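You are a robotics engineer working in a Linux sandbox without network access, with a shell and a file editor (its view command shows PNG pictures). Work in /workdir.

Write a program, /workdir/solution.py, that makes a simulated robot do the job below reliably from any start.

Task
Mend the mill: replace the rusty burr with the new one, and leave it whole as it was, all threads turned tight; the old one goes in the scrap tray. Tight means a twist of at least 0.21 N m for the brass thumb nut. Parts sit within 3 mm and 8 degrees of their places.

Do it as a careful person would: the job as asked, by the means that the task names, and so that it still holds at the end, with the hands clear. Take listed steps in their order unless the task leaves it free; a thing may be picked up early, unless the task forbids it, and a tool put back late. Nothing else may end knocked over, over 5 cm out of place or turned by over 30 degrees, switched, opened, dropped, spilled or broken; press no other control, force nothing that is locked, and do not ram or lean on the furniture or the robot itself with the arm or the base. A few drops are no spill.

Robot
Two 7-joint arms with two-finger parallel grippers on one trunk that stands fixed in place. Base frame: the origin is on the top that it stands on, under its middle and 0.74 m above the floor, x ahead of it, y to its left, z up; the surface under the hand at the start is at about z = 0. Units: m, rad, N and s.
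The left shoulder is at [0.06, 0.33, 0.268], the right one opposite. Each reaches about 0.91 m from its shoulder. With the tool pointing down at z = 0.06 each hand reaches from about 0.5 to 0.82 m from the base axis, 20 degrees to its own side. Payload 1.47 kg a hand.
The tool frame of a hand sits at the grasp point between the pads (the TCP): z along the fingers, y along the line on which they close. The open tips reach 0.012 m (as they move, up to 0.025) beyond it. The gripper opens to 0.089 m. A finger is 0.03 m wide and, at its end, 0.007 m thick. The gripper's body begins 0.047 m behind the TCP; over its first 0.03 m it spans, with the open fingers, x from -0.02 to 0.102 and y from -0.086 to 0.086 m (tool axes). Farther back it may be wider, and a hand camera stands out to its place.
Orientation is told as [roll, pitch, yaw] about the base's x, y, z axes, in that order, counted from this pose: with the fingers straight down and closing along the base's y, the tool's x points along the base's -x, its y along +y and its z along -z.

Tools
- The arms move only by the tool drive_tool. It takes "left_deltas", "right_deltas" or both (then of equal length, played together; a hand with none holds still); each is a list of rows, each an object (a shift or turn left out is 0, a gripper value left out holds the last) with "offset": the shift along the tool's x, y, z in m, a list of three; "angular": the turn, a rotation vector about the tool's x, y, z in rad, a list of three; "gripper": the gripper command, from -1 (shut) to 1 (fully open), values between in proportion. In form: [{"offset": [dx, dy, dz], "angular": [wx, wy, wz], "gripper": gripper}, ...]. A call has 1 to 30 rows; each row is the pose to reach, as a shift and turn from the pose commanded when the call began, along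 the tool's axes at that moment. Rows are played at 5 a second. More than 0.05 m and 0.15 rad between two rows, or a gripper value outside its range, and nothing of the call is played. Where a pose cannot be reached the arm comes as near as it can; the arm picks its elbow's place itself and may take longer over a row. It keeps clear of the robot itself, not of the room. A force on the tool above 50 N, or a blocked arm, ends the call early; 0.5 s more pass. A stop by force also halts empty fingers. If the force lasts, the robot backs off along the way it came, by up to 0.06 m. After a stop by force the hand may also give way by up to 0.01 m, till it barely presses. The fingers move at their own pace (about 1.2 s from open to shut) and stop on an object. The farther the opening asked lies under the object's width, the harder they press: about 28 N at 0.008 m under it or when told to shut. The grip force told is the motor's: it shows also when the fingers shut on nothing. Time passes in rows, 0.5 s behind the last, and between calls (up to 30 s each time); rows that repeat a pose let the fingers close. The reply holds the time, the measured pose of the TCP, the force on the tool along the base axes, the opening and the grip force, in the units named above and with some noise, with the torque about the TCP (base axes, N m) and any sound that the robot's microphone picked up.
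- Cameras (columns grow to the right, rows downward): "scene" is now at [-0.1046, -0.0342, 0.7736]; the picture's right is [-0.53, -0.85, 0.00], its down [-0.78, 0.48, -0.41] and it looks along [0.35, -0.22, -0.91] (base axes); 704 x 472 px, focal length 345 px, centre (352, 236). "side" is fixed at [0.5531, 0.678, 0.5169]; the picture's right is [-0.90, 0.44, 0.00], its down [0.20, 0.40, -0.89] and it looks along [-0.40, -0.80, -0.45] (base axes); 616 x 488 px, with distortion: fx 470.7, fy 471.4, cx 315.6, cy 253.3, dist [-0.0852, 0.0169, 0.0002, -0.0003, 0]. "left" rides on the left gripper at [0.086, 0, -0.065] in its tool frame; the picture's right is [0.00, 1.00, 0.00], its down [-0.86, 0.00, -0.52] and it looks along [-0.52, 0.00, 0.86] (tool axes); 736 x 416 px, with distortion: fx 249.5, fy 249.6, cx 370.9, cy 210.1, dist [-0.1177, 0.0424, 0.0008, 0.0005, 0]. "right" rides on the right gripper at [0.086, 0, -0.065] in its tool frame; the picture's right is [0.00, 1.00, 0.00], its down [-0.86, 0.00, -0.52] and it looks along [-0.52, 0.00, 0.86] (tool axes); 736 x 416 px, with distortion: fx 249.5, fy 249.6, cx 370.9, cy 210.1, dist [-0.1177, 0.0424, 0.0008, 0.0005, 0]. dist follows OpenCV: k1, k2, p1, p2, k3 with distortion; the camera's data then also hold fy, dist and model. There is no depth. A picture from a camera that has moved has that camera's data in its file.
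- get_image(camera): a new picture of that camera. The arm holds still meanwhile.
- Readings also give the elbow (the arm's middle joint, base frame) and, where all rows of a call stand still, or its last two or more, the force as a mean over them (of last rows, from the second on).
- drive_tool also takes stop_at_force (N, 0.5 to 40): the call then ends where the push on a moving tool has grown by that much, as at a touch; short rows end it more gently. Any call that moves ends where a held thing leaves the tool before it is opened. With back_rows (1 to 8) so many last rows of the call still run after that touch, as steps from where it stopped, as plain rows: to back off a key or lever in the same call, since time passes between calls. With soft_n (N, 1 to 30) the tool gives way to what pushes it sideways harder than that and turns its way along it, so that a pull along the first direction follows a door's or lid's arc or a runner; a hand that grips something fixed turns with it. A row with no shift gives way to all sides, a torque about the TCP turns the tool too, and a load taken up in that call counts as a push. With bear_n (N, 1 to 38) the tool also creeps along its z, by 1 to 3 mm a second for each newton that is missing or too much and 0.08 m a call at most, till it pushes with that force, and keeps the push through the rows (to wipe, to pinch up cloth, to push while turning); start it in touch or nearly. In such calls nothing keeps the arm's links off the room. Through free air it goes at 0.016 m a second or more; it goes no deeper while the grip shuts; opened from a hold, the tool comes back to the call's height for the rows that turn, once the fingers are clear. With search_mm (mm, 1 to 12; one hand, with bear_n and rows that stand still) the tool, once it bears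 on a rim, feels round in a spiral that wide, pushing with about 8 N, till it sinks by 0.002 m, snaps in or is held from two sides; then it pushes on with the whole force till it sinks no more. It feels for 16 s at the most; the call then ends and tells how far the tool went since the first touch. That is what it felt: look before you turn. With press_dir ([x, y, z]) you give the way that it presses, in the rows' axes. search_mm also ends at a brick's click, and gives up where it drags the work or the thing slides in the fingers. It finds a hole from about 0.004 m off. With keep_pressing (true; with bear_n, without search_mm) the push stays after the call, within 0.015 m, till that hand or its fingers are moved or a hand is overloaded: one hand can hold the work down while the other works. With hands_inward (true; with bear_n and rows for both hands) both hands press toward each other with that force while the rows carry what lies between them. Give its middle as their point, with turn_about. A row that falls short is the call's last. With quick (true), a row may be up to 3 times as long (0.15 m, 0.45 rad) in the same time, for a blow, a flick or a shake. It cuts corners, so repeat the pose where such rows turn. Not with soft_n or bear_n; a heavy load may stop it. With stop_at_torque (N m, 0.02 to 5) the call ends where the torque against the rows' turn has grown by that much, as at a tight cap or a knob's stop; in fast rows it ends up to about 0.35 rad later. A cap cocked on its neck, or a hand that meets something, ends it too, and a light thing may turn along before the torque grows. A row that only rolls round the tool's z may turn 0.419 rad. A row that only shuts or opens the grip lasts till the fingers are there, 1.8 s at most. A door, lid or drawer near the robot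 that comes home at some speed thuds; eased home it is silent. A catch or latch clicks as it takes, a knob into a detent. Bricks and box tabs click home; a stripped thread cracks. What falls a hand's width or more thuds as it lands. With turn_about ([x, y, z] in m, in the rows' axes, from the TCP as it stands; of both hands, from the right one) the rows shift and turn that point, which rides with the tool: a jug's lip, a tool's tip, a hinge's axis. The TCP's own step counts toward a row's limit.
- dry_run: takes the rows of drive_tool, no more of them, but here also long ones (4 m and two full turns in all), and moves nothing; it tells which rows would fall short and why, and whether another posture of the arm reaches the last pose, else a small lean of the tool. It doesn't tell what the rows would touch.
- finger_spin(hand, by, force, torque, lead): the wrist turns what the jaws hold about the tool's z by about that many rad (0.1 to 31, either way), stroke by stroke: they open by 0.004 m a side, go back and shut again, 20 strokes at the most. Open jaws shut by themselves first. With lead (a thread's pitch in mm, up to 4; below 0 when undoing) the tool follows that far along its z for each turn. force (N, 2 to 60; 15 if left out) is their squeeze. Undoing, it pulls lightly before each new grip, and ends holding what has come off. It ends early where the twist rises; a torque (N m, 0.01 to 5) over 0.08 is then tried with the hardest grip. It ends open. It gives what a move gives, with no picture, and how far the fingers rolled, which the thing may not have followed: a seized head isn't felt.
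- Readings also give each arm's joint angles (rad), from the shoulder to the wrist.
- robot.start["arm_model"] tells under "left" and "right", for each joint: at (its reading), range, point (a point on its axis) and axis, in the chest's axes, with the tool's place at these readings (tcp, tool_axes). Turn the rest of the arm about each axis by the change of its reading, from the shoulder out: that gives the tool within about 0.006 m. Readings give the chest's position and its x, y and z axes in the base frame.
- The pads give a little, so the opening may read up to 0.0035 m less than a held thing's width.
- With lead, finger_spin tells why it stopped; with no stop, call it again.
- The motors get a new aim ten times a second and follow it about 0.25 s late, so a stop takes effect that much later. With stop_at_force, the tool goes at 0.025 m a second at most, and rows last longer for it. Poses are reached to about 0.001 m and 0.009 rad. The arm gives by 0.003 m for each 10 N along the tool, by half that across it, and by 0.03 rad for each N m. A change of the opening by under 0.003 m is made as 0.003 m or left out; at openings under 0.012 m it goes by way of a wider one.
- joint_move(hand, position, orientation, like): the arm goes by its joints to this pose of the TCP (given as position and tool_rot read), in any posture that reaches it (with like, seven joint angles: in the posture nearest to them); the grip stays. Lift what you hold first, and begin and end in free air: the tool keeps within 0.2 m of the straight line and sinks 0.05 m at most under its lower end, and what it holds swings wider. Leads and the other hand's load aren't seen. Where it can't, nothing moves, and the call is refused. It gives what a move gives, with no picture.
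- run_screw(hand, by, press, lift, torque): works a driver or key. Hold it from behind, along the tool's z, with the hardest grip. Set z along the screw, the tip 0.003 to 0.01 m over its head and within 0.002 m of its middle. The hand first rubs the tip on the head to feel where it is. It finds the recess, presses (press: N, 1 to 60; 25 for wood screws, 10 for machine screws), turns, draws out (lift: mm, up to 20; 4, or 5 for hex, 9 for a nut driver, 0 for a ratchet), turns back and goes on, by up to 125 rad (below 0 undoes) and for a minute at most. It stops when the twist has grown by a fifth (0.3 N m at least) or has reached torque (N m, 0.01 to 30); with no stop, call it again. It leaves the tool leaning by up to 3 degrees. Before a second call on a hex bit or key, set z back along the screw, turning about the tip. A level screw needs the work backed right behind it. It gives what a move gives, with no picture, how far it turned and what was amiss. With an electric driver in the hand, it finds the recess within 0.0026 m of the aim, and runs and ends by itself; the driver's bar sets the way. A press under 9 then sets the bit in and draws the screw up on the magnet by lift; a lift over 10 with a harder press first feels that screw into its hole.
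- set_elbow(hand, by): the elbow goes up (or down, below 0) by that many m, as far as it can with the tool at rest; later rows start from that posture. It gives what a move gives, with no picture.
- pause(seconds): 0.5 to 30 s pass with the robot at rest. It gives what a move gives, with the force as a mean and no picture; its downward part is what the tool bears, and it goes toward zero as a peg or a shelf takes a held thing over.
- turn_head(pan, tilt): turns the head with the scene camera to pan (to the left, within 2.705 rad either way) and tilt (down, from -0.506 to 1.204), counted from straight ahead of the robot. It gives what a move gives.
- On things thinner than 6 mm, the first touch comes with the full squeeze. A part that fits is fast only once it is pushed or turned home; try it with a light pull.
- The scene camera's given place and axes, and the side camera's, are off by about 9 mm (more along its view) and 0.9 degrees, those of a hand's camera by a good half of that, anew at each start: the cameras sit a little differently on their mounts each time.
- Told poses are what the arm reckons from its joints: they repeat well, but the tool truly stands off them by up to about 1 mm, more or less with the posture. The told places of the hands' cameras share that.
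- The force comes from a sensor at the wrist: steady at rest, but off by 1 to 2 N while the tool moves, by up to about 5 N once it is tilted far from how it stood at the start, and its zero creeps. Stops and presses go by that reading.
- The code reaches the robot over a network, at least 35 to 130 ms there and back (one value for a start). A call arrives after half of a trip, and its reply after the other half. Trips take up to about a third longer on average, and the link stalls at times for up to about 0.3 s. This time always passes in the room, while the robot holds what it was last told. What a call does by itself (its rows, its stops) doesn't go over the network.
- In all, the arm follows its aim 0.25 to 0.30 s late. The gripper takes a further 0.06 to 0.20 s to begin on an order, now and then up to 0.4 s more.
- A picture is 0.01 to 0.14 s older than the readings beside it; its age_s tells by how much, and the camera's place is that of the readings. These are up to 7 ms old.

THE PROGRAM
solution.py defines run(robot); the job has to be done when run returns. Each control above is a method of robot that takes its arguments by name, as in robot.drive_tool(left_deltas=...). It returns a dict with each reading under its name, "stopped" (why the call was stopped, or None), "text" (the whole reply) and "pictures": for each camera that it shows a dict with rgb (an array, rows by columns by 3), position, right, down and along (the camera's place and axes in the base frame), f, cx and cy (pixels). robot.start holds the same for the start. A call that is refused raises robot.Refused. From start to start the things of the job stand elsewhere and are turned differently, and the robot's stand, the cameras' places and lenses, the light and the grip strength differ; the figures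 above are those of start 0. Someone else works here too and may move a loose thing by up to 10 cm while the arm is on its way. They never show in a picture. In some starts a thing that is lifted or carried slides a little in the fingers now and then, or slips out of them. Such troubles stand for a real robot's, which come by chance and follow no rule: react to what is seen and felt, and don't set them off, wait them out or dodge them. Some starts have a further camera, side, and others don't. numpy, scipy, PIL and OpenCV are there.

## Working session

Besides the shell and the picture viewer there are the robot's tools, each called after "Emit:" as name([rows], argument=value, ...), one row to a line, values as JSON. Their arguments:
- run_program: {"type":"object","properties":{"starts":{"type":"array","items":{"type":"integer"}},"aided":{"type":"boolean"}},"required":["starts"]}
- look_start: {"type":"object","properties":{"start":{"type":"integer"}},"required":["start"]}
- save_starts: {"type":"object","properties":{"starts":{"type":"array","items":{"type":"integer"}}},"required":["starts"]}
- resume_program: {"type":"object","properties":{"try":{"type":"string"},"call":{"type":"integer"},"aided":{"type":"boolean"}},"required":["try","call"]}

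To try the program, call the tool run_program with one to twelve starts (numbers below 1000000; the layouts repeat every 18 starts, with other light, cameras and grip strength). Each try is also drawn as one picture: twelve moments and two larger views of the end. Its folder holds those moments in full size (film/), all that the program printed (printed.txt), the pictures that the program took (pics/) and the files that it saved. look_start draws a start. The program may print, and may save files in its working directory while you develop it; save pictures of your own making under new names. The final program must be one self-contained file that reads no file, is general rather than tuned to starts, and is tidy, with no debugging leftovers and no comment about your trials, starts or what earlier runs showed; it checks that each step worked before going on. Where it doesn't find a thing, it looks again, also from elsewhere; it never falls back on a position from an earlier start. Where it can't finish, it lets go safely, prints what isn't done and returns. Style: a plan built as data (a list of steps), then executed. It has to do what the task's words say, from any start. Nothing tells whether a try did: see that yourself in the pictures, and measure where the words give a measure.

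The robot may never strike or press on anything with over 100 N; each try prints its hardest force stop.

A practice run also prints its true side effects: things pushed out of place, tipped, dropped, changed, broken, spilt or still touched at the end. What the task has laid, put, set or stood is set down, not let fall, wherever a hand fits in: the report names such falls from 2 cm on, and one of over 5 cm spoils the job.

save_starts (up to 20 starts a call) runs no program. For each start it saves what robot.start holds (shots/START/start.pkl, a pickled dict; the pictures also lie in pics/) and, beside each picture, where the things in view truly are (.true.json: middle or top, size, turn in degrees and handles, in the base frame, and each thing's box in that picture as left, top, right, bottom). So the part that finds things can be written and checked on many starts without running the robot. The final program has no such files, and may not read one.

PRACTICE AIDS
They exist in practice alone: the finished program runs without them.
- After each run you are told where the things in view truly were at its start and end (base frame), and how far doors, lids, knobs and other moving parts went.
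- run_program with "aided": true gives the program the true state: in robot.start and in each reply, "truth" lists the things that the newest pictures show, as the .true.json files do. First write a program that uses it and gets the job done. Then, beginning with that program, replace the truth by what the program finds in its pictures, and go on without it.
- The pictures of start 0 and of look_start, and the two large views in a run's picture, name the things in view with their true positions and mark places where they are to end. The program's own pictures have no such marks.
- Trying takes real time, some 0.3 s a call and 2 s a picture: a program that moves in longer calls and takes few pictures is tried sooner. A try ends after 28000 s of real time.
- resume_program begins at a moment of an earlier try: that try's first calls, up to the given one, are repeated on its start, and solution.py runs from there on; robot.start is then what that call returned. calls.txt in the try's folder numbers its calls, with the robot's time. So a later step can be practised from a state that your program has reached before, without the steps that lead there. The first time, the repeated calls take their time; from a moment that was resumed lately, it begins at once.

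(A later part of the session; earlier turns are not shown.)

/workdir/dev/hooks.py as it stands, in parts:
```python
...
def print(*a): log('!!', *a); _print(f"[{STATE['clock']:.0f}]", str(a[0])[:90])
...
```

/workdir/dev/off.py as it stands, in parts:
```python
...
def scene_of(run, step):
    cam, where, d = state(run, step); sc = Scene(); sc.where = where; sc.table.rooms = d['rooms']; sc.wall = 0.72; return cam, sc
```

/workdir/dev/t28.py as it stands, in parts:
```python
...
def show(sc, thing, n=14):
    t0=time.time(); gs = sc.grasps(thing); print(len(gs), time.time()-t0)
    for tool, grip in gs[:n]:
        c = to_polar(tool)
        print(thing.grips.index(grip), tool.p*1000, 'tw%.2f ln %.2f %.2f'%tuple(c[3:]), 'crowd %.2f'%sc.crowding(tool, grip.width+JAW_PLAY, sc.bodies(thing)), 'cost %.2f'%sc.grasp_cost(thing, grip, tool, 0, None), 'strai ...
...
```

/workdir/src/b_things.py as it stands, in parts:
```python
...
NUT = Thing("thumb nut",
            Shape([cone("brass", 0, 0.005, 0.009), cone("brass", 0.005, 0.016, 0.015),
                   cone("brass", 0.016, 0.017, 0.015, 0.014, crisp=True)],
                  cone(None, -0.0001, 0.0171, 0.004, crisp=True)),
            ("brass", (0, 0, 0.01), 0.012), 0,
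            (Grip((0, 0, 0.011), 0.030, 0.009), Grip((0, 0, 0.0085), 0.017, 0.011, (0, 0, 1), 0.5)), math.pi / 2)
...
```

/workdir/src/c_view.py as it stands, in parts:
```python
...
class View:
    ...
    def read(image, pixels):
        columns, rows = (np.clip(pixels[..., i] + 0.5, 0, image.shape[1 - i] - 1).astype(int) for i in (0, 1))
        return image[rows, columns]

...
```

```bash
cd /workdir; grep -n " dry " runs/034_start256/log.txt | sed -n '1,6p;81,90p' | cut -c1-230; grep -v "views_from\| dry " runs/034_start256/log.txt | awk '/^\[76[0-9]\]/{f=1} f' | cut -c1-170 | grep -v "recognise\|track\|pic " | head -30; tail -3 runs/034_start256/calls.txt; cat > dev/t39.py <<'EOF'
exec(open('/workdir/dev/off.py').read())
exec(open('/workdir/dev/t28.py').read().split('cam, sc')[0].split('\n',1)[1])
cam, sc = scene_of('034_start256', 'seat_crank'); print(sc.where[NUT].p*1000, sc.where[NUT].R[:,2]); show(sc, NUT, 45)
EOF
export OMP_NUM_THREADS=1; python3 dev/t39.py
```

```text
348:[700]   #323 dry right hand would fall short: row 15, 16 (row 15: the arm would meet the robot's body; short by 0.025 m and 0.0 rad; no clear posture reaches the last pose from here)
349:[700]   #324 dry right hand would fall short: row 16, 17 (row 16: the arm would meet the robot's body; short by 0.036 m and 0.0 rad; no clear posture reaches the last pose from here)
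350:[700]   #325 dry right hand would fall short: row 14, 15 (row 14: the arm would meet the robot's body; short by 0.039 m and 0.0 rad; no clear posture reaches the last pose from here)
351:[700]   #326 dry right hand would fall short: row 16, 17 (row 16: the arm would meet the robot's body; short by 0.041 m and 0.0 rad; no clear posture reaches the last pose from here)
352:[700]   #327 dry right hand would fall short: row 12, 13 (row 12: the arm would meet the robot's body; short by 0.051 m and 0.0 rad; no clear posture reaches the last pose from here)
353:[700]   #328 dry right hand would fall short: row 13, 14 (row 13: the arm would meet the robot's body; short by 0.039 m and 0.0 rad; no clear posture reaches the last pose from here)
485:[793]   #469 dry right hand would fall short: row 8, 9 (row 8: the arm would meet the robot's body; short by 0.046 m and 0.0 rad; no clear posture reaches the last pose from here)
486:[793]   #470 dry right hand would fall short: row 7, 8 (row 7: the arm would meet the robot's body; short by 0.028 m and 0.0 rad; no clear posture reaches the last pose from here)
487:[793]   #471 dry right hand would fall short: row 8, 9 (row 8: the arm would meet the robot's body; short by 0.038 m and 0.0 rad; no clear posture reaches the last pose from here)
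488:[793]   #472 dry right hand would fall short: row 9, 10 (row 9: the arm would meet the robot's body; short by 0.061 m and 0.0 rad; no clear posture reaches the last pose from here)
489:[793]   #473 dry right hand would fall short: row 5, 6 (row 5: the arm would meet the robot's body; short by 0.048 m and 0.0 rad; no clear posture reaches the last pose from here)
490:[793]   #474 dry right hand would fall short: row 5, 6 (row 5: the arm would meet the robot's body; short by 0.063 m and 0.0 rad; no clear posture reaches the last pose from here)
491:[793]   #475 dry right hand would fall short: row 5, 6 (row 5: the arm would meet the robot's body; short by 0.033 m and 0.0 rad; no clear posture reaches the last pose from here)
492:[793]   #476 dry right hand would fall short: row 6, 7 (row 6: the arm would meet the robot's body; short by 0.028 m and 0.0 rad; no clear posture reaches the last pose from here)
493:[793]   #477 dry right hand would fall short: row 10, 11 (row 10: the arm would meet the robot's body; short by 0.079 m and 0.0 rad; no clear posture reaches the last pose from here)
494:[793]   #478 dry right hand would fall short: row 7, 8 (row 7: the arm would meet the robot's body; short by 0.037 m and 0.0 rad; no clear posture reaches the last pose from here)
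[767]   #446 set_jaws/1 p(276.8,-454.7,117.5) tw0.80 ln(-0.00,-0.00) F(0.0,0.3,0.5) Tz0.01 w47.5 q3=-0.1 
[770]   #447 go/13 p(174.1,-404.1,136.4) tw-0.07 ln(0.04,0.60) F(0.1,0.2,0.2) Tz0.04 w47.5 q3=0.0 
[774]   #449 touch/17 p(148.0,-384.1,88.9) tw-0.10 ln(0.06,0.60) F(0.0,0.4,0.3) Tz0.04 w47.5 q3=0.0 
[774] !! setback: the fingers did not get hold of the thumb nut
[775]   #450 set_jaws/1 p(148.4,-384.0,89.0) tw-0.10 ln(0.06,0.60) F(0.0,0.4,0.1) Tz0.04 w65.6 q3=0.0 
[802]   #509 go/8 p(338.4,-489.9,380.4) tw-0.00 ln(0.00,0.00) F(0.0,0.1,0.1) Tz0.02 w65.6 q3=-0.0 
[803]   #510 straighten/0 p(337.2,-490.3,380.3) tw0.00 ln(0.00,0.00) F(0.2,-0.1,0.2) Tz0.01 w65.6 q3=-0.0 
[803] !! setback: the arm cannot get there
[804]   #511 set_jaws/1 p(337.1,-490.3,380.2) tw0.00 ln(0.00,0.00) F(0.2,0.0,0.1) Tz0.01 w83.7 q3=-0.0 
[832]   #570 go/8 p(337.0,-490.8,380.3) tw0.00 ln(0.00,0.00) F(0.3,-0.2,0.1) Tz0.02 w83.7 q3=0.0 
[833]   #571 straighten/0 p(336.8,-490.5,379.9) tw0.00 ln(0.00,0.00) F(-0.1,0.0,0.2) Tz0.01 w83.7 q3=0.0 
[833] !! setback: the arm cannot get there
[834]   #572 set_jaws/1 p(336.9,-490.4,379.9) tw-0.00 ln(0.00,0.00) F(0.1,0.1,0.1) Tz0.01 w88.8 q3=0.0 
[858]   #603 set_jaws/1 p(276.6,-454.6,117.2) tw-0.80 ln(0.00,-0.00) F(0.0,0.1,0.1) Tz0.02 w48.3 q3=0.1 
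[861]   #604 go/11 p(173.2,-406.4,136.9) tw-0.11 ln(0.06,0.59) F(0.1,0.3,0.0) Tz0.04 w48.3 q3=-0.1 
[864]   #606 touch/17 p(148.6,-385.8,90.7) tw-0.14 ln(0.08,0.59) F(-0.1,0.3,0.0) Tz0.03 w48.3 q3=-0.1 
[864] !! setback: the fingers did not get hold of the thumb nut
[866]   #607 set_jaws/1 p(148.6,-385.8,90.7) tw-0.14 ln(0.08,0.59) F(-0.2,0.4,0.0) Tz0.03 w66.4 q3=-0.1 
[892]   #666 go/8 p(337.0,-490.9,380.1) tw0.00 ln(0.01,0.00) F(0.0,0.4,0.4) Tz0.01 w66.4 q3=-0.1 
[894]   #667 straighten/0 p(337.3,-489.4,380.4) tw-0.00 ln(0.00,-0.00) F(0.0,-0.1,0.2) Tz0.01 w66.4 q3=-0.0 
[894] !! setback: the arm cannot get there
[895]   #668 set_jaws/1 p(337.3,-489.5,380.1) tw-0.00 ln(0.00,-0.00) F(0.2,0.0,0.0) Tz0.02 w84.5 q3=-0.0 
[920]   #724 set_jaws/1 p(276.0,-454.6,117.2) tw-0.80 ln(0.00,0.00) F(0.1,0.1,0.0) Tz0.01 w48.3 q3=0.1 
[927]   #725 go/28 p(208.9,-428.3,118.9) tw2.07 ln(0.07,0.68) F(-0.1,0.1,0.2) Tz0.01 w48.3 q3=-0.5 
[929]   #726 go/9 p(187.3,-418.2,119.4) tw3.00 ln(0.09,0.89) F(-0.3,0.5,0.3) Tz0.03 w48.3 q3=-0.6 
[933]   #728 touch/17 p(151.4,-387.4,82.5) tw2.95 ln(0.13,0.89) F(-0.2,0.4,0.2) Tz0.02 w48.3 q3=-0.6 
[933] !! setback: the fingers did not get hold of the thumb nut
[934]   #729 set_jaws/1 p(151.4,-387.4,82.4) tw2.95 ln(0.13,0.89) F(-0.3,0.4,0.2) Tz0.02 w66.4 q3=-0.6 
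[966]   #788 go/8 p(338.0,-489.8,379.7) tw-0.00 ln(0.00,0.00) F(0.0,-0.2,0.1) Tz0.01 w66.4 q3=0.2 
[968]   #789 straighten/0 p(337.5,-489.6,379.7) tw0.00 ln(0.00,0.00) F(-0.1,0.1,0.3) Tz0.02 w66.4 q3=-0.0 
822 1000.2 s drive_tool
823 1001.7 s drive_tool
824 1004.1 s drive_tool
[ 132.  -371.2   18.8] [-0.1  0.1 -1. ]
104 2.0317821502685547
0 [ 137.7 -374.9   31. ] tw-0.05 ln 0.03 0.60 crowd 0.22 cost 1.09 strain 0.00 eased 0.00
0 [ 133.5 -372.1   32.1] tw-0.33 ln 0.15 0.58 crowd 0.23 cost 1.11 strain 0.02 eased 0.00
0 [ 133.4 -372.2   32.1] tw0.22 ln -0.09 0.59 crowd 0.27 cost 1.11 strain 0.01 eased 0.00
0 [ 134.3 -373.3   33.7] tw-0.59 ln 0.27 0.54 crowd 0.18 cost 1.10 strain 0.03 eased 0.00
0 [ 135.4 -372.    33.7] tw0.74 ln -0.33 0.51 crowd 0.29 cost 1.12 strain 0.04 eased 0.00
0 [ 134.9 -372.4   33.7] tw0.48 ln -0.21 0.57 crowd 0.33 cost 1.10 strain 0.02 eased 0.00
0 [ 134.1 -374.    33.7] tw-0.85 ln 0.38 0.48 crowd 0.33 cost 1.12 strain 0.04 eased 0.00
0 [ 133.6 -374.8   33.6] tw-1.11 ln 0.48 0.38 crowd 0.48 cost 1.14 strain 0.09 eased 0.00
0 [ 134.8 -373.    32. ] tw-0.05 ln 0.02 0.45 crowd 0.08 cost 1.74 strain 0.38 eased 0.00
0 [ 136.  -371.2   33.6] tw1.00 ln -0.43 0.43 crowd 0.70 cost 1.14 strain 0.05 eased 0.00
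0 [ 135.1 -372.7   32. ] tw0.21 ln -0.06 0.45 crowd 0.15 cost 1.76 strain 0.38 eased 0.00
0 [ 134.6 -373.4   32. ] tw-0.32 ln 0.10 0.44 crowd 0.16 cost 1.76 strain 0.41 eased 0.00
0 [ 134.4 -373.9   31.9] tw-0.58 ln 0.18 0.42 crowd 0.14 cost 1.73 strain 0.47 eased 0.10
0 [ 135.5 -372.3   31.9] tw0.47 ln -0.14 0.43 crowd 0.25 cost 1.73 strain 0.42 eased 0.10
0 [ 135.5 -381.3   31.3] tw2.33 ln 0.57 0.70 crowd 0.03 cost 1.93 strain 0.12 eased 0.09
0 [ 137.5 -380.    31.3] tw2.59 ln 0.40 0.81 crowd 0.08 cost 1.99 strain 0.13 eased 0.00
0 [ 136.3 -370.1   33.6] tw1.26 ln -0.52 0.32 crowd 1.03 cost 1.14 strain 0.23 eased 0.07
0 [ 132.7 -375.6   33.6] tw-1.36 ln 0.55 0.27 crowd 0.87 cost 1.14 strain 0.39 eased 0.07
0 [ 142.7 -370.2   31.3] tw-2.43 ln -0.49 0.76 crowd 0.14 cost 1.93 strain 0.12 eased 0.09
0 [ 142.5 -367.6   31.2] tw-2.19 ln -0.65 0.63 crowd 0.12 cost 1.82 strain 0.11 eased 0.10
0 [ 133.3 -370.2   34. ] tw-0.88 ln 0.28 0.37 crowd 0.30 cost 1.66 strain 0.67 eased 0.00
0 [ 133.  -382.2   31.2] tw2.08 ln 0.71 0.56 crowd 0.18 cost 1.82 strain 0.10 eased 0.10
0 [ 142.3 -372.7   31.3] tw-2.68 ln -0.32 0.84 crowd 0.14 cost 1.99 strain 0.30 eased 0.00
0 [ 133.9 -370.9   34. ] tw-1.14 ln 0.35 0.30 crowd 0.40 cost 1.56 strain 0.83 eased 0.00
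0 [ 131.6 -372.8   34. ] tw0.77 ln -0.24 0.40 crowd 0.61 cost 1.66 strain 0.60 eased 0.00
0 [ 138.1 -377.3   30.1] tw2.83 ln 0.23 0.87 crowd 0.10 cost 2.02 strain 0.61 eased 0.03
0 [ 139.1 -371.1   32.7] tw-2.42 ln -0.41 0.63 crowd 0.10 cost 2.57 strain 0.12 eased 0.00
0 [ 134.8 -377.8   32.7] tw2.31 ln 0.47 0.59 crowd 0.12 cost 2.57 strain 0.12 eased 0.00
0 [ 132.5 -373.    34. ] tw1.03 ln -0.32 0.34 crowd 0.81 cost 1.56 strain 0.72 eased 0.00
0 [ 130.1 -382.5   31.1] tw1.84 ln 0.82 0.39 crowd 0.65 cost 1.68 strain 0.09 eased 0.10
0 [ 136.  -376.8   32.8] tw2.57 ln 0.34 0.67 crowd 0.11 cost 2.64 strain 0.13 eased 0.00
0 [ 139.3 -369.4   32.7] tw-2.16 ln -0.54 0.53 crowd 0.19 cost 2.47 strain 0.11 eased 0.10
0 [ 127.  -382.    31.1] tw1.59 ln 0.89 0.18 crowd 0.80 cost 1.53 strain 0.08 eased 0.14
0 [ 131.4 -376.    33.5] tw-1.62 ln 0.60 0.12 crowd 0.99 cost 1.13 strain 0.79 eased 0.10
0 [ 133.3 -378.6   32.7] tw2.06 ln 0.59 0.47 crowd 0.26 cost 2.47 strain 0.10 eased 0.10
0 [ 141.6 -364.8   31.1] tw-1.94 ln -0.78 0.47 crowd 0.74 cost 1.68 strain 0.10 eased 0.10
0 [ 133.4 -372.7   33.9] tw1.29 ln -0.39 0.26 crowd 0.85 cost 1.42 strain 0.93 eased 0.00
0 [ 134.  -371.8   33.9] tw-1.40 ln 0.42 0.22 crowd 0.79 cost 1.42 strain 1.06 eased 0.00
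0 [ 131.4 -379.2   32.6] tw1.81 ln 0.69 0.32 crowd 0.62 cost 2.33 strain 0.09 eased 0.10
0 [ 133.5 -372.7   33.9] tw-1.65 ln 0.46 0.11 crowd 0.80 cost 1.26 strain 1.40 eased 0.00
0 [ 129.2 -379.1   32.6] tw1.56 ln 0.75 0.15 crowd 0.80 cost 2.17 strain 0.17 eased 0.10
0 [ 129.8 -375.9   33.6] tw-1.87 ln 0.61 -0.04 crowd 1.08 cost 1.12 strain 1.29 eased 0.07
0 [ 134.  -372.    33.9] tw1.54 ln -0.44 0.16 crowd 1.18 cost 1.26 strain 1.24 eased 0.00
0 [ 124.  -380.6   31.1] tw1.33 ln 0.91 -0.06 crowd 1.61 cost 1.36 strain 0.10 eased 0.10
0 [ 139.  -367.4   32.6] tw-1.91 ln -0.65 0.39 crowd 0.96 cost 2.33 strain 0.10 eased 0.10
```

```bash
cd /workdir; ls; wc -l src/*.py; cat dev/mk.sh
```

```text
dev
pics
runs
shots
solution.py
src
start0
v
  244 src/a_geom.py
   95 src/b_things.py
  362 src/c_view.py
  155 src/d_arm.py
  220 src/e_scene.py
  545 src/f_job.py
 1621 total
#!/bin/bash
cd /workdir; cat src/[a-f]_*.py "$@" > solution.py; python3 -m pyflakes solution.py 2>/dev/null | head; python3 -c "import ast;ast.parse(open('solution.py').read())"; wc -l solution.py
```

```bash
cd /workdir; cat src/a_geom.py src/b_things.py
```

```text
"""Mends the coffee mill: thumb nut and crank off, rusty burr into the scrap tray, new burr in, all back on and tight.

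The right arm does the work. It finds and measures the things with its hand camera, by fitting their known shapes to
the pictures. PLAN, at the end of the file, lists the steps; each checks its result and is taken up again if it fails.
"""
import itertools
import math
from dataclasses import dataclass
from functools import cached_property, lru_cache

import cv2
import numpy as np
from scipy import ndimage, optimize
from scipy.spatial.transform import Rotation

# ------------------------------------------------------------------ poses

UP = np.array([0.0, 0.0, 1.0])
FINGERS_DOWN = np.diag([-1.0, 1.0, -1.0])


def wrap(angle, period=2 * math.pi):
    return (angle + period / 2) % period - period / 2


def unit(v):
    return v / (np.linalg.norm(v, axis=-1, keepdims=True) + 1e-12)


def turn(vector):
    return Rotation.from_rotvec(vector).as_matrix()


def rotvec(matrix):
    return Rotation.from_matrix(matrix).as_rotvec()


def between(a, b):
    """The least turn that takes direction a to direction b."""
    return unit(np.cross(a, b)) * math.acos(np.clip(a @ b, -1, 1))


def bearing(v):
    return math.atan2(v[1], v[0])


def level(angle):
    return np.array([math.cos(angle), math.sin(angle), 0.0])


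def gap(a, b):
    """Distance of two points in plan."""
    return math.hypot(a[0] - b[0], a[1] - b[1])


def grid(*axes):
    return np.stack(np.meshgrid(*axes, indexing="ij"), -1).reshape(-1, len(axes))


def ramp(x, zero, one):
    return np.clip((x - zero) / (one - zero), 0, 1)


def cheapest(entries, count=None):
    return sorted(entries, key=lambda entry: entry[0])[:count]


class Pose:
    """Place p and axes R of one frame in another."""

    def __init__(self, p=(0, 0, 0), R=None):
        self.p = np.array(p, float)
        self.R = np.eye(3) if R is None else R

    def __matmul__(self, other):
        return Pose(self.to_world(other.p), self.R @ other.R)

    def inverse(self):
        return Pose(-self.R.T @ self.p, self.R.T)

    def to_world(self, points):
        return np.asarray(points) @ self.R.T + self.p

    def to_local(self, points):
        return (np.asarray(points) - self.p) @ self.R

    def shifted(self, by):
        return Pose(self.p + by, self.R)

    def raised(self, by):
        return Pose(self.p + by * UP, self.R)

    def at_height(self, z):
        return self.raised(z - self.p[2])

    def advanced(self, by):
        return Pose(self.p + by * self.R[:, 2], self.R)

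    def turned(self, vector, about=None):
        about, R = self.p if about is None else about, turn(vector)
        return Pose(about + R @ (self.p - about), R @ self.R)

    @property
    def yaw(self):
        return bearing(self.R[:, 0])

    @property
    def tilt(self):
        return math.acos(np.clip(self.R[2, 2], -1, 1))


def apart(a, b):
    """The distance and the angle between two poses."""
    return np.linalg.norm(a.p - b.p), np.linalg.norm(rotvec(a.R.T @ b.R))


def standing(x, y, z=0.0, yaw=0.0):
    return Pose((x, y, z), turn(yaw * UP))


# ------------------------------------------------------------------ shapes

class Solid:
    """A convex body between two level polygons that are alike but for their size."""

    def __init__(self, colour, low, high, smooth=False, crisp=False):
        self.colour, self.smooth, self.crisp = colour, smooth, crisp
        self.corners = np.vstack([low, high])
        sides = unit(np.cross(np.roll(low, -1, 0) - low, high - low))
        self.normals = np.vstack([sides, -UP, UP])
        self.offsets = (self.normals * np.vstack([low, low[0], high[0]])).sum(1)

    def distance(self, points):
        return (points @ self.normals.T - self.offsets).max(-1)

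    def crossing(self, points, ways, grown):
        """From where to where each ray runs inside the body."""
        speed = ways @ self.normals.T
        at = (self.offsets + grown - points @ self.normals.T) / np.where(abs(speed) < 1e-9, 1e-9, speed)
        return np.where(speed < 0, at, -1).max(1), np.where(speed >= 0, at, 1).min(1)

    def edges(self, eye):
        """Both ends of each outline or crisp edge, as seen from eye."""
        n = len(self.corners) // 2
        k, following = np.arange(n), np.roll(np.arange(n), -1)
        faces = self.normals @ eye > self.offsets
        first, second = np.concatenate([k, k + n, k]), np.concatenate([following, following + n, k + n])
        sides = faces[:n]
        shows = np.concatenate([sides != faces[n], (sides != faces[n + 1]) | self.crisp,
                                (sides != np.roll(sides, 1)) | (self.crisp and not self.smooth)])
        return self.corners[np.array([first[shows], second[shows]])]

    def filling(self, step):
        """Points spread through the body."""
        low, high = self.corners.min(0), self.corners.max(0)
        counts = np.maximum(1, np.round((high - low) / step))
        points = grid(*(a + (np.arange(n) + 0.5) / n * (b - a) for a, b, n in zip(low, high, counts)))
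        return points[self.distance(points) < -0.001]


def ring(radius, z, count, x=0.0, phase=0.0):
    return np.array([radius * level(2 * math.pi * (k + phase) / count) + (x, 0, z) for k in range(count)])


def cone(colour, z0, z1, r0, r1=None, x=0.0, crisp=False):
    r1 = r1 or r0
    count = 48 if r1 > 0.03 else 24 if max(r0, r1) > 0.008 else 12
    mean = 1 + (math.pi / count) ** 2 / 2
    return Solid(colour, ring(r0 * mean, z0, count, x), ring(r1 * mean, z1, count, x), True, crisp)


def hexagon(colour, z0, z1, flats):
    return Solid(colour, *(ring(flats / math.sqrt(3), z, 6, phase=0.5) for z in (z0, z1)), crisp=True)


def box(colour, x0, x1, y0, y1, z0, z1):
    return Solid(colour, *(np.array([(x0, y0, z), (x1, y0, z), (x1, y1, z), (x0, y1, z)]) for z in (z0, z1)))


def slab(colour, z0, z1, half_x, half_y):
    return box(colour, -half_x, half_x, -half_y, half_y, z0, z1)


def basin(colour, z0, z1, half_x, half_y, flare=0.0015, radius=0.01):
    """A slab with round corners that narrows toward its foot."""
    corner = ring(radius, 0, 12, phase=0.5)
    return Solid(colour, *(corner + np.sign(corner) * (half_x - inset, half_y - inset, 0) + z * UP
                           for z, inset in ((z0, radius + flare), (z1, radius))), smooth=True)


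def lattice(solid, step):
    """Points all through a box, its corners included."""
    return grid(*(np.linspace(a, b, 2 + int((b - a) / step)) for a, b in zip(solid.corners[0], solid.corners[6])))


class Shape:
    """Convex solids, less one hollow."""

    def __init__(self, solids, hollow=None):
        self.solids, self.hollow = solids, hollow
        self.corners = np.vstack([s.corners for s in solids + [hollow] if s])
        self.middle = (self.corners.min(0) + self.corners.max(0)) / 2
        self.radius = np.linalg.norm(self.corners - self.middle, axis=1).max()
        grain = min(self.radius / 4, 0.0045 if self.radius < 0.07 else 0.02)
        self.filling = {}
        for solid in solids:
            self.filling.setdefault(solid.colour, []).extend(solid.filling(grain))

    def distance(self, points):
        d = np.min([s.distance(points) for s in self.solids], axis=0)
        return np.maximum(d, -self.hollow.distance(points)) if self.hollow else d

    def hides(self, points, eye):
        """Whether the shape lies between each point and eye."""
        ways, skin = unit(eye - points), 0.00015
        free = self.hollow.crossing(points, ways, skin) if self.hollow else (1, -1)
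        hidden = np.zeros(len(points), bool)
        for solid in self.solids:
            enter, leave = solid.crossing(points, ways, -skin)
            enter = np.maximum(enter, 0)
            hidden |= (leave > enter) & ((enter < free[0]) | (leave > free[1]))
        return hidden

    def contour(self, eye, step):
        """Points and directions of the edges that show from eye."""
        first, second = np.concatenate([s.edges(eye) for s in self.solids + [self.hollow] if s], axis=1)
        lengths = np.linalg.norm(second - first, axis=1)
        totals = np.cumsum(lengths)
        run = np.arange(step / 2, totals[-1], step)
        k = np.searchsorted(totals, run)
        tangents = unit(second - first)[k]
        points = second[k] - (totals[k] - run)[:, None] * tangents
        keep = (abs(self.distance(points)) < 0.0002) & ~self.hides(points, eye)
        return points[keep], tangents[keep]


def clearance(points, bodies):
    """The least distance of the points from the table and from each (shape, pose), as far as that is small."""
    least = points[:, 2].min()
    for shape, pose in bodies:
        local = pose.to_local(points)
        near = local[np.linalg.norm(local - shape.middle, axis=1) < shape.radius + 0.04]
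        least = min(least, shape.distance(near).min()) if len(near) else least
    return least


# ------------------------------------------------------------------ the things of the job

@dataclass(eq=False)
class Grip:
    middle: tuple
    width: float
    bite: float             # how far the fingertips reach past its middle
    across: tuple = None    # the line on which the fingers must close, if it matters
    cost: float = 0.0       # above 0 for a grip that is only a makeshift


@dataclass(eq=False)
class Thing:
    name: str
    shape: Shape
    mark: tuple             # colour, middle and radius of the patch by which it is spotted
    period: float           # the turn after which it looks the same; 0 if it always does
    grips: tuple = ()
    lying: float = 0.0      # its tilt when it lies on its side

    @property
    def pivot(self):
        return self.grips[0].middle if self.grips else self.shape.middle

    def body(self, pose):
        return [(self.shape, pose)]


def burr(name, colour, mark):
    shape = Shape([cone(colour, 0.0007, 0.027, 0.0211, 0.0115), cone(colour, 0.027, 0.0463, 0.0115, crisp=True),
                   hexagon(colour, 0.0463, 0.0572, 0.0151)], cone(None, 0, 0.0573, 0.0041, crisp=True))
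    grips = Grip((0, 0, 0.040), 0.023, 0.009), Grip((0, 0, 0.029), 0.0565, 0.006, (0, 0, 1), 0.5)
    return Thing(name, shape, (mark, (0, 0, 0.02), 0.015), math.pi / 3, grips, 1.77)


NEW_BURR = burr("new burr", "grey", "steel")
OLD_BURR = burr("rusty burr", "rust", "rust")
NUT = Thing("thumb nut",
            Shape([cone("brass", 0, 0.005, 0.009), cone("brass", 0.005, 0.016, 0.015),
                   cone("brass", 0.016, 0.017, 0.015, 0.014, crisp=True)],
                  cone(None, -0.0001, 0.0171, 0.004, crisp=True)),
            ("brass", (0, 0, 0.01), 0.012), 0,
            (Grip((0, 0, 0.011), 0.030, 0.009), Grip((0, 0, 0.0085), 0.017, 0.011, (0, 0, 1), 0.5)), math.pi / 2)
KNOB = 0.0798
CRANK = Thing("crank",
              Shape([cone("black", 0, 0.014, 0.0158, crisp=True),
                     box("black", 0.012, 0.085, -0.0069, 0.0069, 0.0015, 0.0045),
                     cone("wood", 0.0045, 0.0244, 0.0052, 0.0118, KNOB), cone("wood", 0.0244, 0.0356, 0.0118, x=KNOB),
                     cone("wood", 0.0356, 0.0406, 0.0118, 0.0073, KNOB)], hexagon(None, -0.0001, 0.0141, 0.0156)),
              ("wood", (KNOB, 0, 0.028), 0.011), 2 * math.pi,
              (Grip((0, 0, 0.007), 0.033, 0.005, (0, 1, 0)), Grip((KNOB, 0, 0.028), 0.023, 0.011, (1, 0, 0)),
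               Grip((KNOB, 0, 0.028), 0.023, 0.011, (0, 1, 0), 1.5), Grip((0, 0, 0.007), 0.014, 0.011, (0, 0, 1), 0.5)),
              math.pi / 2)
MILL_TOP, SPINDLE_TOP = 0.0847, 0.165
MILL = Thing("mill",
             Shape([slab("dark", 0.0017, 0.0108, 0.0652, 0.0652), slab("dark", 0.0108, 0.0815, 0.052, 0.052),
                    slab("dark", 0.0815, MILL_TOP, 0.0625, 0.0625), cone("dark", MILL_TOP, 0.122, 0.025, 0.0548),
                    cone("dark", 0.122, 0.1242, 0.0548)], cone(None, 0.1, 0.1243, 0.023, 0.0497, crisp=True)),
             ("dark", (0, 0, 0.065), 0.06), math.pi / 2)
SPINDLE = Shape([cone("dark", 0.094, SPINDLE_TOP, 0.004)])
TRAY = Thing("scrap tray",
             Shape([basin("red", 0, 0.0248, 0.059, 0.049)], basin(None, 0.004, 0.0249, 0.0583, 0.0483)),
             ("red", (0, 0, 0.012), 0.075), math.pi)
TRAY_FLOOR = 0.004
TRAY_RIM = np.vstack([grid(np.linspace(-0.055, 0.055, 23), (-0.048, 0.048), [0.025]),
                      grid((-0.058, 0.058), np.linspace(-0.045, 0.045, 19), [0.025])])
SEAT = {OLD_BURR: 0.094, NEW_BURR: 0.094, CRANK: 0.140, NUT: 0.154}    # heights of the parts' feet on the mill
PITCH = 0.00125
UPRIGHT = 0.15          # a thing tilted less than this stands
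OVERTURNED = 2.3        # and one tilted more than this is upside down


def tip_reach(opening):
    return float(np.interp(opening, (0, 0.02, 0.04, 0.06, 0.089), (0.0244, 0.0254, 0.0242, 0.0212, 0.0124)))


def finger_boxes(opening):
    """The fingers and their links in the tool frame."""
    tip, inner = tip_reach(opening), opening / 2
    pieces = ((0, 0.007, 0, 0.018), (0, 0.010, 0.018, 0.042), (0, 0.018, 0.040, 0.055), (-0.01, 0.042, 0.055, 0.085))
    return [box(None, -0.016, 0.016, *sorted((side * (inner + a), side * (inner + b))), tip - far, tip - near)
            for a, b, near, far in pieces for side in (-1, 1)]


PALM = box(None, -0.02, 0.104, -0.045, 0.045, -0.11, -0.047)
WRIST = np.vstack([lattice(solid, 0.02) for solid in (PALM, box(None, -0.047, 0.047, -0.065, 0.065, -0.15, -0.077),
                                                      box(None, -0.055, 0.055, -0.055, 0.055, -0.29, -0.15))])


@lru_cache
def finger_points(opening):
    boxes = finger_boxes(opening)
    return np.vstack([lattice(solid, 0.006 if k < 4 else 0.012) for k, solid in enumerate(boxes)])
```

```bash
cd /workdir; cat src/d_arm.py
```

```text
# ------------------------------------------------------------------ moving an arm

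SHOULDERS = {"left": np.array([0.06, 0.33, 0.0]), "right": np.array([0.06, -0.33, 0.0])}
SHOULDER = SHOULDERS["right"]
WIDE_OPEN = 0.089


class Setback(Exception):
    """Something did not go as planned; the step can be taken up again."""


def to_polar(tool, shoulder=SHOULDER):
    """Radius, azimuth, height, twist and lean of a tool; at twist 0 its camera is on the far side."""
    azimuth, lean = bearing(tool.p - shoulder), between(-UP, tool.R[:, 2])
    twist = wrap(bearing(turn(-lean) @ tool.R[:, 0]) - azimuth)
    return np.array([gap(tool.p, shoulder), azimuth, tool.p[2], twist, *(turn(-azimuth * UP) @ lean)[:2]])


def from_polar(radius, azimuth, z, twist, lean_x=0.0, lean_y=0.0, shoulder=SHOULDER):
    R = turn(azimuth * UP) @ turn([lean_x, lean_y, 0]) @ turn((twist + math.pi) * UP) @ FINGERS_DOWN
    return Pose(shoulder + radius * level(azimuth) + z * UP, R)


def plumb(x, y, z, twist):
    return from_polar(gap((x, y), SHOULDER), bearing(np.array([x, y]) - SHOULDER[:2]), z, twist)


def straight(start, goal, step=0.045, angle_step=0.14):
    distance, angle = apart(start, goal)
    count, by = max(1, math.ceil(distance / step), math.ceil(angle / angle_step)), rotvec(start.R.T @ goal.R)
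    return [Pose(start.p + (goal.p - start.p) * k / count, start.R @ turn(by * k / count)) for k in range(1, count + 1)]


def through(stops, **steps):
    legs = [leg for leg in itertools.pairwise(stops) if max(apart(*leg)) > 1e-4]
    return [pose for leg in legs for pose in straight(*leg, **steps)] or stops[-1:]


class Arm:
    """One arm: where its tool is, where it was last told to be, and the ways of moving it."""

    def __init__(self, robot, hand):
        self.robot, self.hand, self.shoulder = robot, hand, SHOULDERS[hand]
        self.hold = None        # the width of what it carries, as long as that has not slipped
        self.note(robot.start)
        self.aim = self.tool

    def note(self, reply):
        R = Rotation.from_euler("xyz", reply[self.hand + "_tool_rot"]).as_matrix() @ FINGERS_DOWN
        self.tool = Pose(reply[self.hand + "_position"], R)
        self.opening = reply[self.hand + "_width"]
        self.stop = reply.get("stopped") or ""
        wrist = reply[self.hand + "_joint angles"][6] * (1 if self.hand == "left" else -1)
        self.twist = wrist + wrap(to_polar(self.tool, self.shoulder)[3] - wrist)

    def rows(self, poses):
        """The poses as rows, with turns that run on past half a turn."""
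        rows, before = [], np.zeros(3)
        for step in (self.aim.inverse() @ pose for pose in poses):
            by = rotvec(step.R)
            before = min(by, by - 2 * math.pi * unit(by), key=lambda option: np.linalg.norm(option - before))
            rows.append({"offset": step.p.tolist(), "angular": before.tolist()})
        return rows

    def drive(self, rows, **options):
        """Plays rows; tells whether they ended short of the last one."""
        step = Pose(rows[-1].get("offset", (0, 0, 0)), turn(rows[-1].get("angular", (0, 0, 0))))
        reply = self.robot.drive_tool(**{self.hand + "_deltas": rows}, **options)
        self.note(reply)
        self.aim = self.aim @ step
        distance, angle = apart(self.tool, self.aim)
        short = bool(self.stop) or distance > 0.005 + 0.015 * np.linalg.norm(step.p) or angle > 0.06
        if short or "bear_n" in options:
            self.aim = self.tool
        elif distance > 0.002 and not options:
            self.aim = Pose(self.tool.p, self.aim.R)
        if self.hold and (abs(self.opening - self.hold) > 0.004 or "left the tool" in self.stop):
            self.hold = None
            raise Setback("the part slipped in the fingers")
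        return short

    def follow(self, poses, **options):
        """Goes through the poses, in calls of at most 30 rows and under half a turn; tells whether it was stopped."""
        while poses:
            count = 1
            while count < min(30, len(poses)) and apart(self.aim, poses[count])[1] < 2.9:
                count += 1
            if self.drive(self.rows(poses[:count]), **options):
                return True
            poses = poses[count:]
        return False

    def glide(self, poses):
        if self.follow(poses):
            raise Setback(f"the {self.hand} hand did not get where it should")

    def line(self, goal):
        self.glide(straight(self.aim, goal))

    def settle(self, goal):
        """Goes to a pose close by, and makes up for what the arm then lacks."""
        self.line(goal)
        if gap(self.tool.p, goal.p) > 0.0008:
            self.line(self.aim.shifted(goal.p - self.tool.p))

    def touch(self, goal, force, step=0.003):
        """Moves gently toward the goal; tells whether it met something."""
        return self.follow(straight(self.aim, goal, step), stop_at_force=force)

    def arc(self, goal, height=0.0):
        """Poses round the shoulder from above the hand to above the goal, at least this high; drawn in if far out."""
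        start, end = to_polar(self.aim, self.shoulder), to_polar(goal, self.shoulder)
        start[3] = self.twist + wrap(start[3] - self.twist)
        start[2], end[2] = max(start[2], height), max(end[2], height)
        by, radius = end - start, max(start[0], end[0])
        inset = np.clip(radius - 0.5, 0, 0.15 * min(1, abs(by[1]) + abs(by[3])))
        length = math.hypot(abs(by[0]) + math.pi * inset, by[2], by[1] * radius)
        lean = max(math.hypot(*start[4:]), math.hypot(*end[4:]))
        angle = abs(by[1] + by[3]) + math.hypot(*by[4:]) + abs(by[1]) * lean
        shares = np.linspace(0, 1, 1 + max(1, math.ceil(length / 0.04), math.ceil(angle / 0.13)))
        path = start + np.outer(shares, by)
        path[:, 0] -= inset * np.sin(math.pi * shares)
        return [from_polar(*place, self.shoulder) for place in path]

    def swing(self, goal, height):
        self.glide(through([self.aim, *self.arc(goal, height), goal]))

    def reaches(self, poses):
        poses = poses[::-1][::math.ceil(len(poses) / 30)][::-1]
        return "every row is in reach" in self.robot.dry_run(**{self.hand + "_deltas": self.rows(poses)})["text"]

    def straighten(self, goal):
        """Goes by the joints to a plumb pose, with the elbow up and in line."""
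        _, azimuth, _, twist, *_ = to_polar(goal, self.shoulder)
        side = 1 if self.hand == "left" else -1
        orientation = Rotation.from_matrix(goal.R @ FINGERS_DOWN).as_euler("xyz").tolist()
        self.note(self.robot.joint_move(hand=self.hand, position=goal.p.tolist(), orientation=orientation,
                                        like=[-side * azimuth, -0.4, 0, 2.2, 0, 1.4, side * twist]))
        self.aim = goal if apart(self.tool, goal)[0] < 0.003 else self.tool

    def set_jaws(self, opening):
        self.hold, rows = None, [{"gripper": min(1.0, opening / WIDE_OPEN * 2 - 1)}]
        if self.drive(rows):
            self.drive(rows)

    def roll(self, by, step=0.4, rise=0.0, **options):
        """Turns the tool about itself, anticlockwise as seen from behind; tells whether it was stopped."""
        count = max(1, math.ceil(abs(by) / step))
        for done in range(0, count, 30):
            shares = np.arange(1, min(30, count - done) + 1) / count
            if self.drive([{"offset": [0, 0, -rise * k], "angular": [0, 0, -by * k]} for k in shares], **options):
                return True
        return False
```

```bash
cd /workdir; cat src/e_scene.py
```

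```text
# ------------------------------------------------------------------ what is where, and where the hand fits

CLEAR_OF_ALL = 0.29     # nothing on the table is taller
CLEAR_OF_PARTS = 0.065  # no loose part is taller
JAW_PLAY = 0.018        # how much wider than a part the jaws open


def approach(grasp):
    """The poses on the way to a grasp; backwards, they are the way from it."""
    return [grasp.raised(0.04).advanced(-0.08), grasp.raised(0.04), grasp]


def strain(tool):
    """How awkward a tool pose is for the arm."""
    twist, wrist = abs(to_polar(tool)[3]), gap(tool.advanced(-0.25).p, SHOULDER)
    return 0.05 * twist + 2 * max(0, twist - 2.6) + 25 * max(0, 0.21 - wrist, wrist - 0.68)


class Scene:
    """The poses of the things as last seen, the one that the hand holds, and those that are missing."""

    def __init__(self):
        self.where = {}
        self.lost = {}          # where each missing thing was last known to be
        self.held = None        # the thing in the hand,
        self.in_hand = None     # and its pose in the tool frame
        self.missed = []        # tool poses at which a grasp failed
        self.table = Table()
        self.wall = 0.70        # the wall behind the table is no nearer

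    def bodies(self, *but):
        bodies = [(thing.shape, pose) for thing, pose in self.where.items() if thing not in but]
        return bodies + ([(SPINDLE, self.where[MILL])] if MILL in self.where and MILL not in but else [])

    def record(self, thing, pose):
        """Notes where a thing is; a part is taken to rest on what it is close to, and to stand if it nearly does."""
        self.where[thing] = pose
        self.lost.pop(thing, None)
        self.wall = max(self.wall, self.corners(thing)[:, 0].max())
        if not thing.grips:
            return
        seated = abs(pose.p[2] - SEAT[thing]) < 0.003
        if self.corners(thing)[:, 2].min() < 0.012:
            self.where[thing] = pose = standing(*pose.p, pose.yaw) if pose.tilt < 2 * UPRIGHT else pose
            self.where[thing] = pose.raised(TRAY_FLOOR * self.in_tray(thing) - self.corners(thing)[:, 2].min())
        elif self.on_spindle(thing) and (seated or thing is not CRANK):
            self.where[thing] = standing(*self.where[MILL].p[:2], SEAT[thing] if seated else pose.p[2], pose.yaw)

    def corners(self, thing):
        return self.where[thing].to_world(thing.shape.corners)

    def forget(self, thing):
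        self.lost[thing] = self.where.pop(thing).p

    def move_mill(self, pose):
        """Takes a new pose of the mill, and of the parts that sit on it."""
        old = self.where[MILL]
        pose = pose.turned((wrap(pose.yaw - old.yaw, MILL.period) + old.yaw - pose.yaw) * UP)
        for thing in [thing for thing in self.where if thing is MILL or self.on_mill(thing)]:
            self.where[thing] = pose @ old.inverse() @ self.where[thing]

    def on_mill(self, thing):
        return self.where[thing].to_world(thing.shape.middle)[2] > MILL_TOP

    def on_spindle(self, thing):
        pose = self.where[thing]
        return gap(pose.p, self.where[MILL].p) < 0.006 and pose.tilt < 2 * UPRIGHT

    def is_seated(self, part):
        return self.on_spindle(part) and abs(self.where[part].p[2] - SEAT[part]) < 0.001

    def in_tray(self, thing):
        middle = self.where[thing].to_world(thing.shape.middle)
        return TRAY in self.where and bool((abs(self.where[TRAY].to_local(middle)) < (0.05, 0.04, 0.04)).all())

    def on_table(self, thing):
        """Whether a thing rests on the bare table, out of the way."""
        corners = self.corners(thing)
        return corners[:, 2].min() < 0.003 and clearance(corners + 0.02 * UP, self.bodies(thing)) > 0.008

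    def is_hidden(self, thing, eye):
        """Whether other things cover most of a thing as seen from eye."""
        corners = self.corners(thing)
        covers = [shape.hides(pose.to_local(corners), pose.to_local(eye)) for shape, pose in self.bodies(thing)]
        return np.any(covers, axis=0).mean() > 0.7

    def way_out(self, thing):
        """The shift that lifts a thing free: off the spindle, or out of the hopper and away from what is in it."""
        pose = self.where[thing]
        if not self.on_mill(thing):
            return 0.03 * UP
        aside = (pose.p - self.where[MILL].p) * (1, 1, 0)
        rise = max(0.02, SPINDLE_TOP + 0.01 - pose.p[2])
        return rise * UP + (0.02 * unit(aside) if np.linalg.norm(aside) > 0.015 else 0)

    def hand(self, tool, opening):
        """Points of the hand and of what it holds."""
        load = [self.in_hand.to_world(self.held.shape.corners)] if self.held else []
        return tool.to_world(np.vstack([finger_points(round(opening, 3)), WRIST] + load))

    def room(self, points):
        """How far the points keep from the wall and from things that are not known, such as the leaflet."""
        beside = np.where(points[:, 2] < CLEAR_OF_ALL, self.table.room(points), 0.1)
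        return min(beside.min(), self.wall - points[:, 0].max())

    def cleared(self, tool, opening, floor=CLEAR_OF_PARTS):
        """The tool pose, raised till the hand is above the floor and well clear of everything."""
        points = self.hand(tool, opening)
        rise = max(0, (np.where(self.table.room(points) < 0.005, CLEAR_OF_ALL, floor) - points[:, 2]).max())
        while clearance(points + rise * UP, self.bodies()) < 0.025:
            rise += 0.01
        return tool.raised(rise)

    def crowding(self, tool, opening, others):
        """What it costs that the hand comes close to other things at a pose and on the way to it."""
        way, fingers = approach(tool), finger_points(opening)
        points = np.vstack([pose.to_world(WRIST) for pose in way]
                           + [pose.to_world(fingers) for pose in (way[1].advanced(-0.03), way[1], tool.raised(0.025))])
        space, room = clearance(points, others), self.room(points)
        return 15 * max(0, 0.02 - space) + 300 * max(0, 0.003 - space) + 10 * max(0, 0.03 - room) + 40 * max(0, -room)

    @staticmethod
    def closings(grip, pose):
        """The lines on which the fingers can close on a grip."""
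        R = turn(pose.yaw * UP) if pose.tilt < UPRIGHT else pose.R
        if grip.across:
            lines = [side * R @ grip.across for side in (1, -1)]
        else:
            first = unit(np.cross(UP, R[:, 2])) if abs(R[2, 2]) < 0.999 else R[:, 0]
            lines = [turn(angle * R[:, 2]) @ first for angle in np.arange(24) * math.pi / 12]
        return [line for line in lines if abs(line[2]) < 0.4]

    def grasps(self, thing, goal=None):
        """Tool poses and grips by which to take a thing, best first: plumb if it stands, else leaning to right it."""
        pose, others, found, ranked = self.where[thing], self.bodies(thing), [], []
        near = [body for body in self.bodies() if gap(body[1].p, pose.p) < 0.2]
        for grip in thing.grips:
            for line, lean in itertools.product(self.closings(grip, pose), np.arange(-6, 7) * 0.15):
                z = turn(lean * line) @ unit(line * line[2] - UP)
                tool = Pose(pose.to_world(grip.middle), np.column_stack([np.cross(line, z), line, z]))
                tool = tool.advanced(grip.bite - tip_reach(grip.width))
                if PALM.distance(tool.to_local(self.corners(thing))).min() > 0.004:
                    cost = grip.cost + strain(tool) + self.grasp_cost(thing, grip, tool, lean, goal)
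                    found.append((cost, tool, grip))
        for cost, tool, grip in cheapest(found, 120):
            if ranked and cost > cheapest(ranked, 12)[-1][0] and len(ranked) >= 12:
                break
            more, tool = self.eased(tool, grip, near)
            more += sum(0.6 * ramp(apart(tool, miss)[1], 0.8, 0) for miss in self.missed if gap(tool.p, miss.p) < 0.03)
            ranked.append((cost + more + self.crowding(tool, grip.width + JAW_PLAY, others), tool, grip))
        return [entry[1:] for entry in cheapest(ranked)]

    def grasp_cost(self, thing, grip, tool, lean, goal):
        """What a grasp leaves to be done before the thing can be carried upright to its goal."""
        pose, second = self.where[thing], grip is not thing.grips[0]
        if pose.tilt < UPRIGHT:
            later = strain(goal @ pose.inverse() @ tool) if goal else 0
            return 0.7 * second + later + (0.8 + abs(lean) if lean else 0)
        axis = tool.R.T @ pose.R[:, 2]
        slant, cost = math.acos(np.clip(-axis[2], -1, 1)), abs(tool.R[2, 1]) + 0.3 * lean ** 2
        if pose.tilt > OVERTURNED and thing is CRANK:
            return cost + 3 * second + math.pi - slant
        slant -= thing.lying * (pose.tilt > OVERTURNED)
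        most = 0.55 if axis[0] < -0.01 else 1.1     # the tool cannot lean far with its camera underneath
        return cost + 0.7 * (second != (pose.tilt > 1)) + 0.3 * slant + 4 * max(0, slant - most)

    def eased(self, tool, grip, bodies):
        """Draws a grasp back, or to the pads' edge, as far as the fingers need; returns the cost and the pose."""
        fingers, options = np.vstack([finger_points(grip.width + more) for more in (0.002, JAW_PLAY)]), []
        jaws = slab(None, -0.03, tip_reach(grip.width), 0.016, (grip.width + JAW_PLAY) / 2 + 0.007)
        rim = self.where[TRAY].to_world(TRAY_RIM)
        for side, back in sorted(grid((0, -0.006, 0.006, -0.011, 0.011), np.arange(0, grip.bite, 0.002)).tolist(),
                                 key=lambda shift: abs(shift[0]) + shift[1]):
            pose = tool @ Pose((side, 0, -back))
            points = pose.to_world(fingers)
            pinch = -jaws.distance(pose.to_local(rim)).min()
            lack = max(0, 0.0004 - clearance(points, bodies), 0.0015 - points[:, 2].min(), 3 * pinch)
            options.append((50 * (abs(side) + back) + 300 * lack, pose))
            if not lack:
                break
        return cheapest(options)[0]

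    def free_spots(self, near):
        """A few places on the table with much room round them, within easy reach; right below, if that will do."""
        places = table_places(0.012, 0.02)
        places = places[abs(np.linalg.norm(places - SHOULDER, axis=1) - 0.41) < 0.12]
        inland, distance = self.table.room(places), np.linalg.norm(places - near, axis=1)
        room = np.min([inland] + [shape.distance(pose.to_local(places)) for shape, pose in self.bodies()], axis=0)
        score = np.minimum(room, 0.13) + 0.3 * np.minimum(inland, 0.25) - 0.1 * distance
        score += (room > 0.07) * (np.linalg.norm((places - near)[:, :2], axis=1) < 0.015)
        spots = []
        for _ in range(4):
            spots.append(places[score.argmax()] * (1, 1, 0))
            score[np.linalg.norm(places - spots[-1], axis=1) < 0.08] = -1
        return spots

    def placings(self, spots, opening):
        """Tool poses that set the held thing down on one of the spots, best first: upright if it can be."""
        thing, others, found = self.held, self.bodies(), []
        righting = between(self.in_hand.R[:, 2], -UP)
        slant, wide = np.linalg.norm(righting), round(opening + JAW_PLAY, 3)
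        rests = [(0, 0), (0.18, 0.3), (0.36, 0.6), (max(0, slant - 1.15), 3), (slant, 3.5)]
        if thing is not CRANK or abs(self.in_hand.R[1, 0]) > 0.8:
            rests += [(thing.lying + more, 2 + 2 * abs(more)) for more in (0, -0.15, 0.15)]
        for (rest, cost), (rank, spot), twist in itertools.product(rests, enumerate(spots), np.arange(-7, 8) * 0.37):
            if not -UPRIGHT * max(1, rest) < slant - rest < 1.2:
                continue
            tool = plumb(*spot, twist) @ Pose(R=turn(unit(righting) * (slant - rest)))
            part = tool @ self.in_hand
            tool = tool.shifted((spot - part.to_world(thing.shape.middle)) * (1, 1, 0))
            tool = tool.raised(spot[2] - part.to_world(thing.shape.corners)[:, 2].min())
            fall = max(0, spot[2] - self.hand(tool, opening)[:, 2].min())
            outward = level(bearing(spot - SHOULDER))
            cost += 0.1 * rank + 40 * fall + 5 * (fall > 0.014) + 0.3 * (slant - rest) ** 2 + strain(tool)
            cost += 0.4 * max(0, tool.R[:, 2] @ outward) - 0.3 * part.R[:, 2] @ outward
            found.append((cost + 0.1 * abs(abs(twist) - 1.5) * (thing is CRANK), tool.raised(fall)))
        ranked = [(cost + self.crowding(tool, wide, others), tool) for cost, tool in cheapest(found, 150)]
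        return [tool for _, tool in cheapest(ranked)]
```

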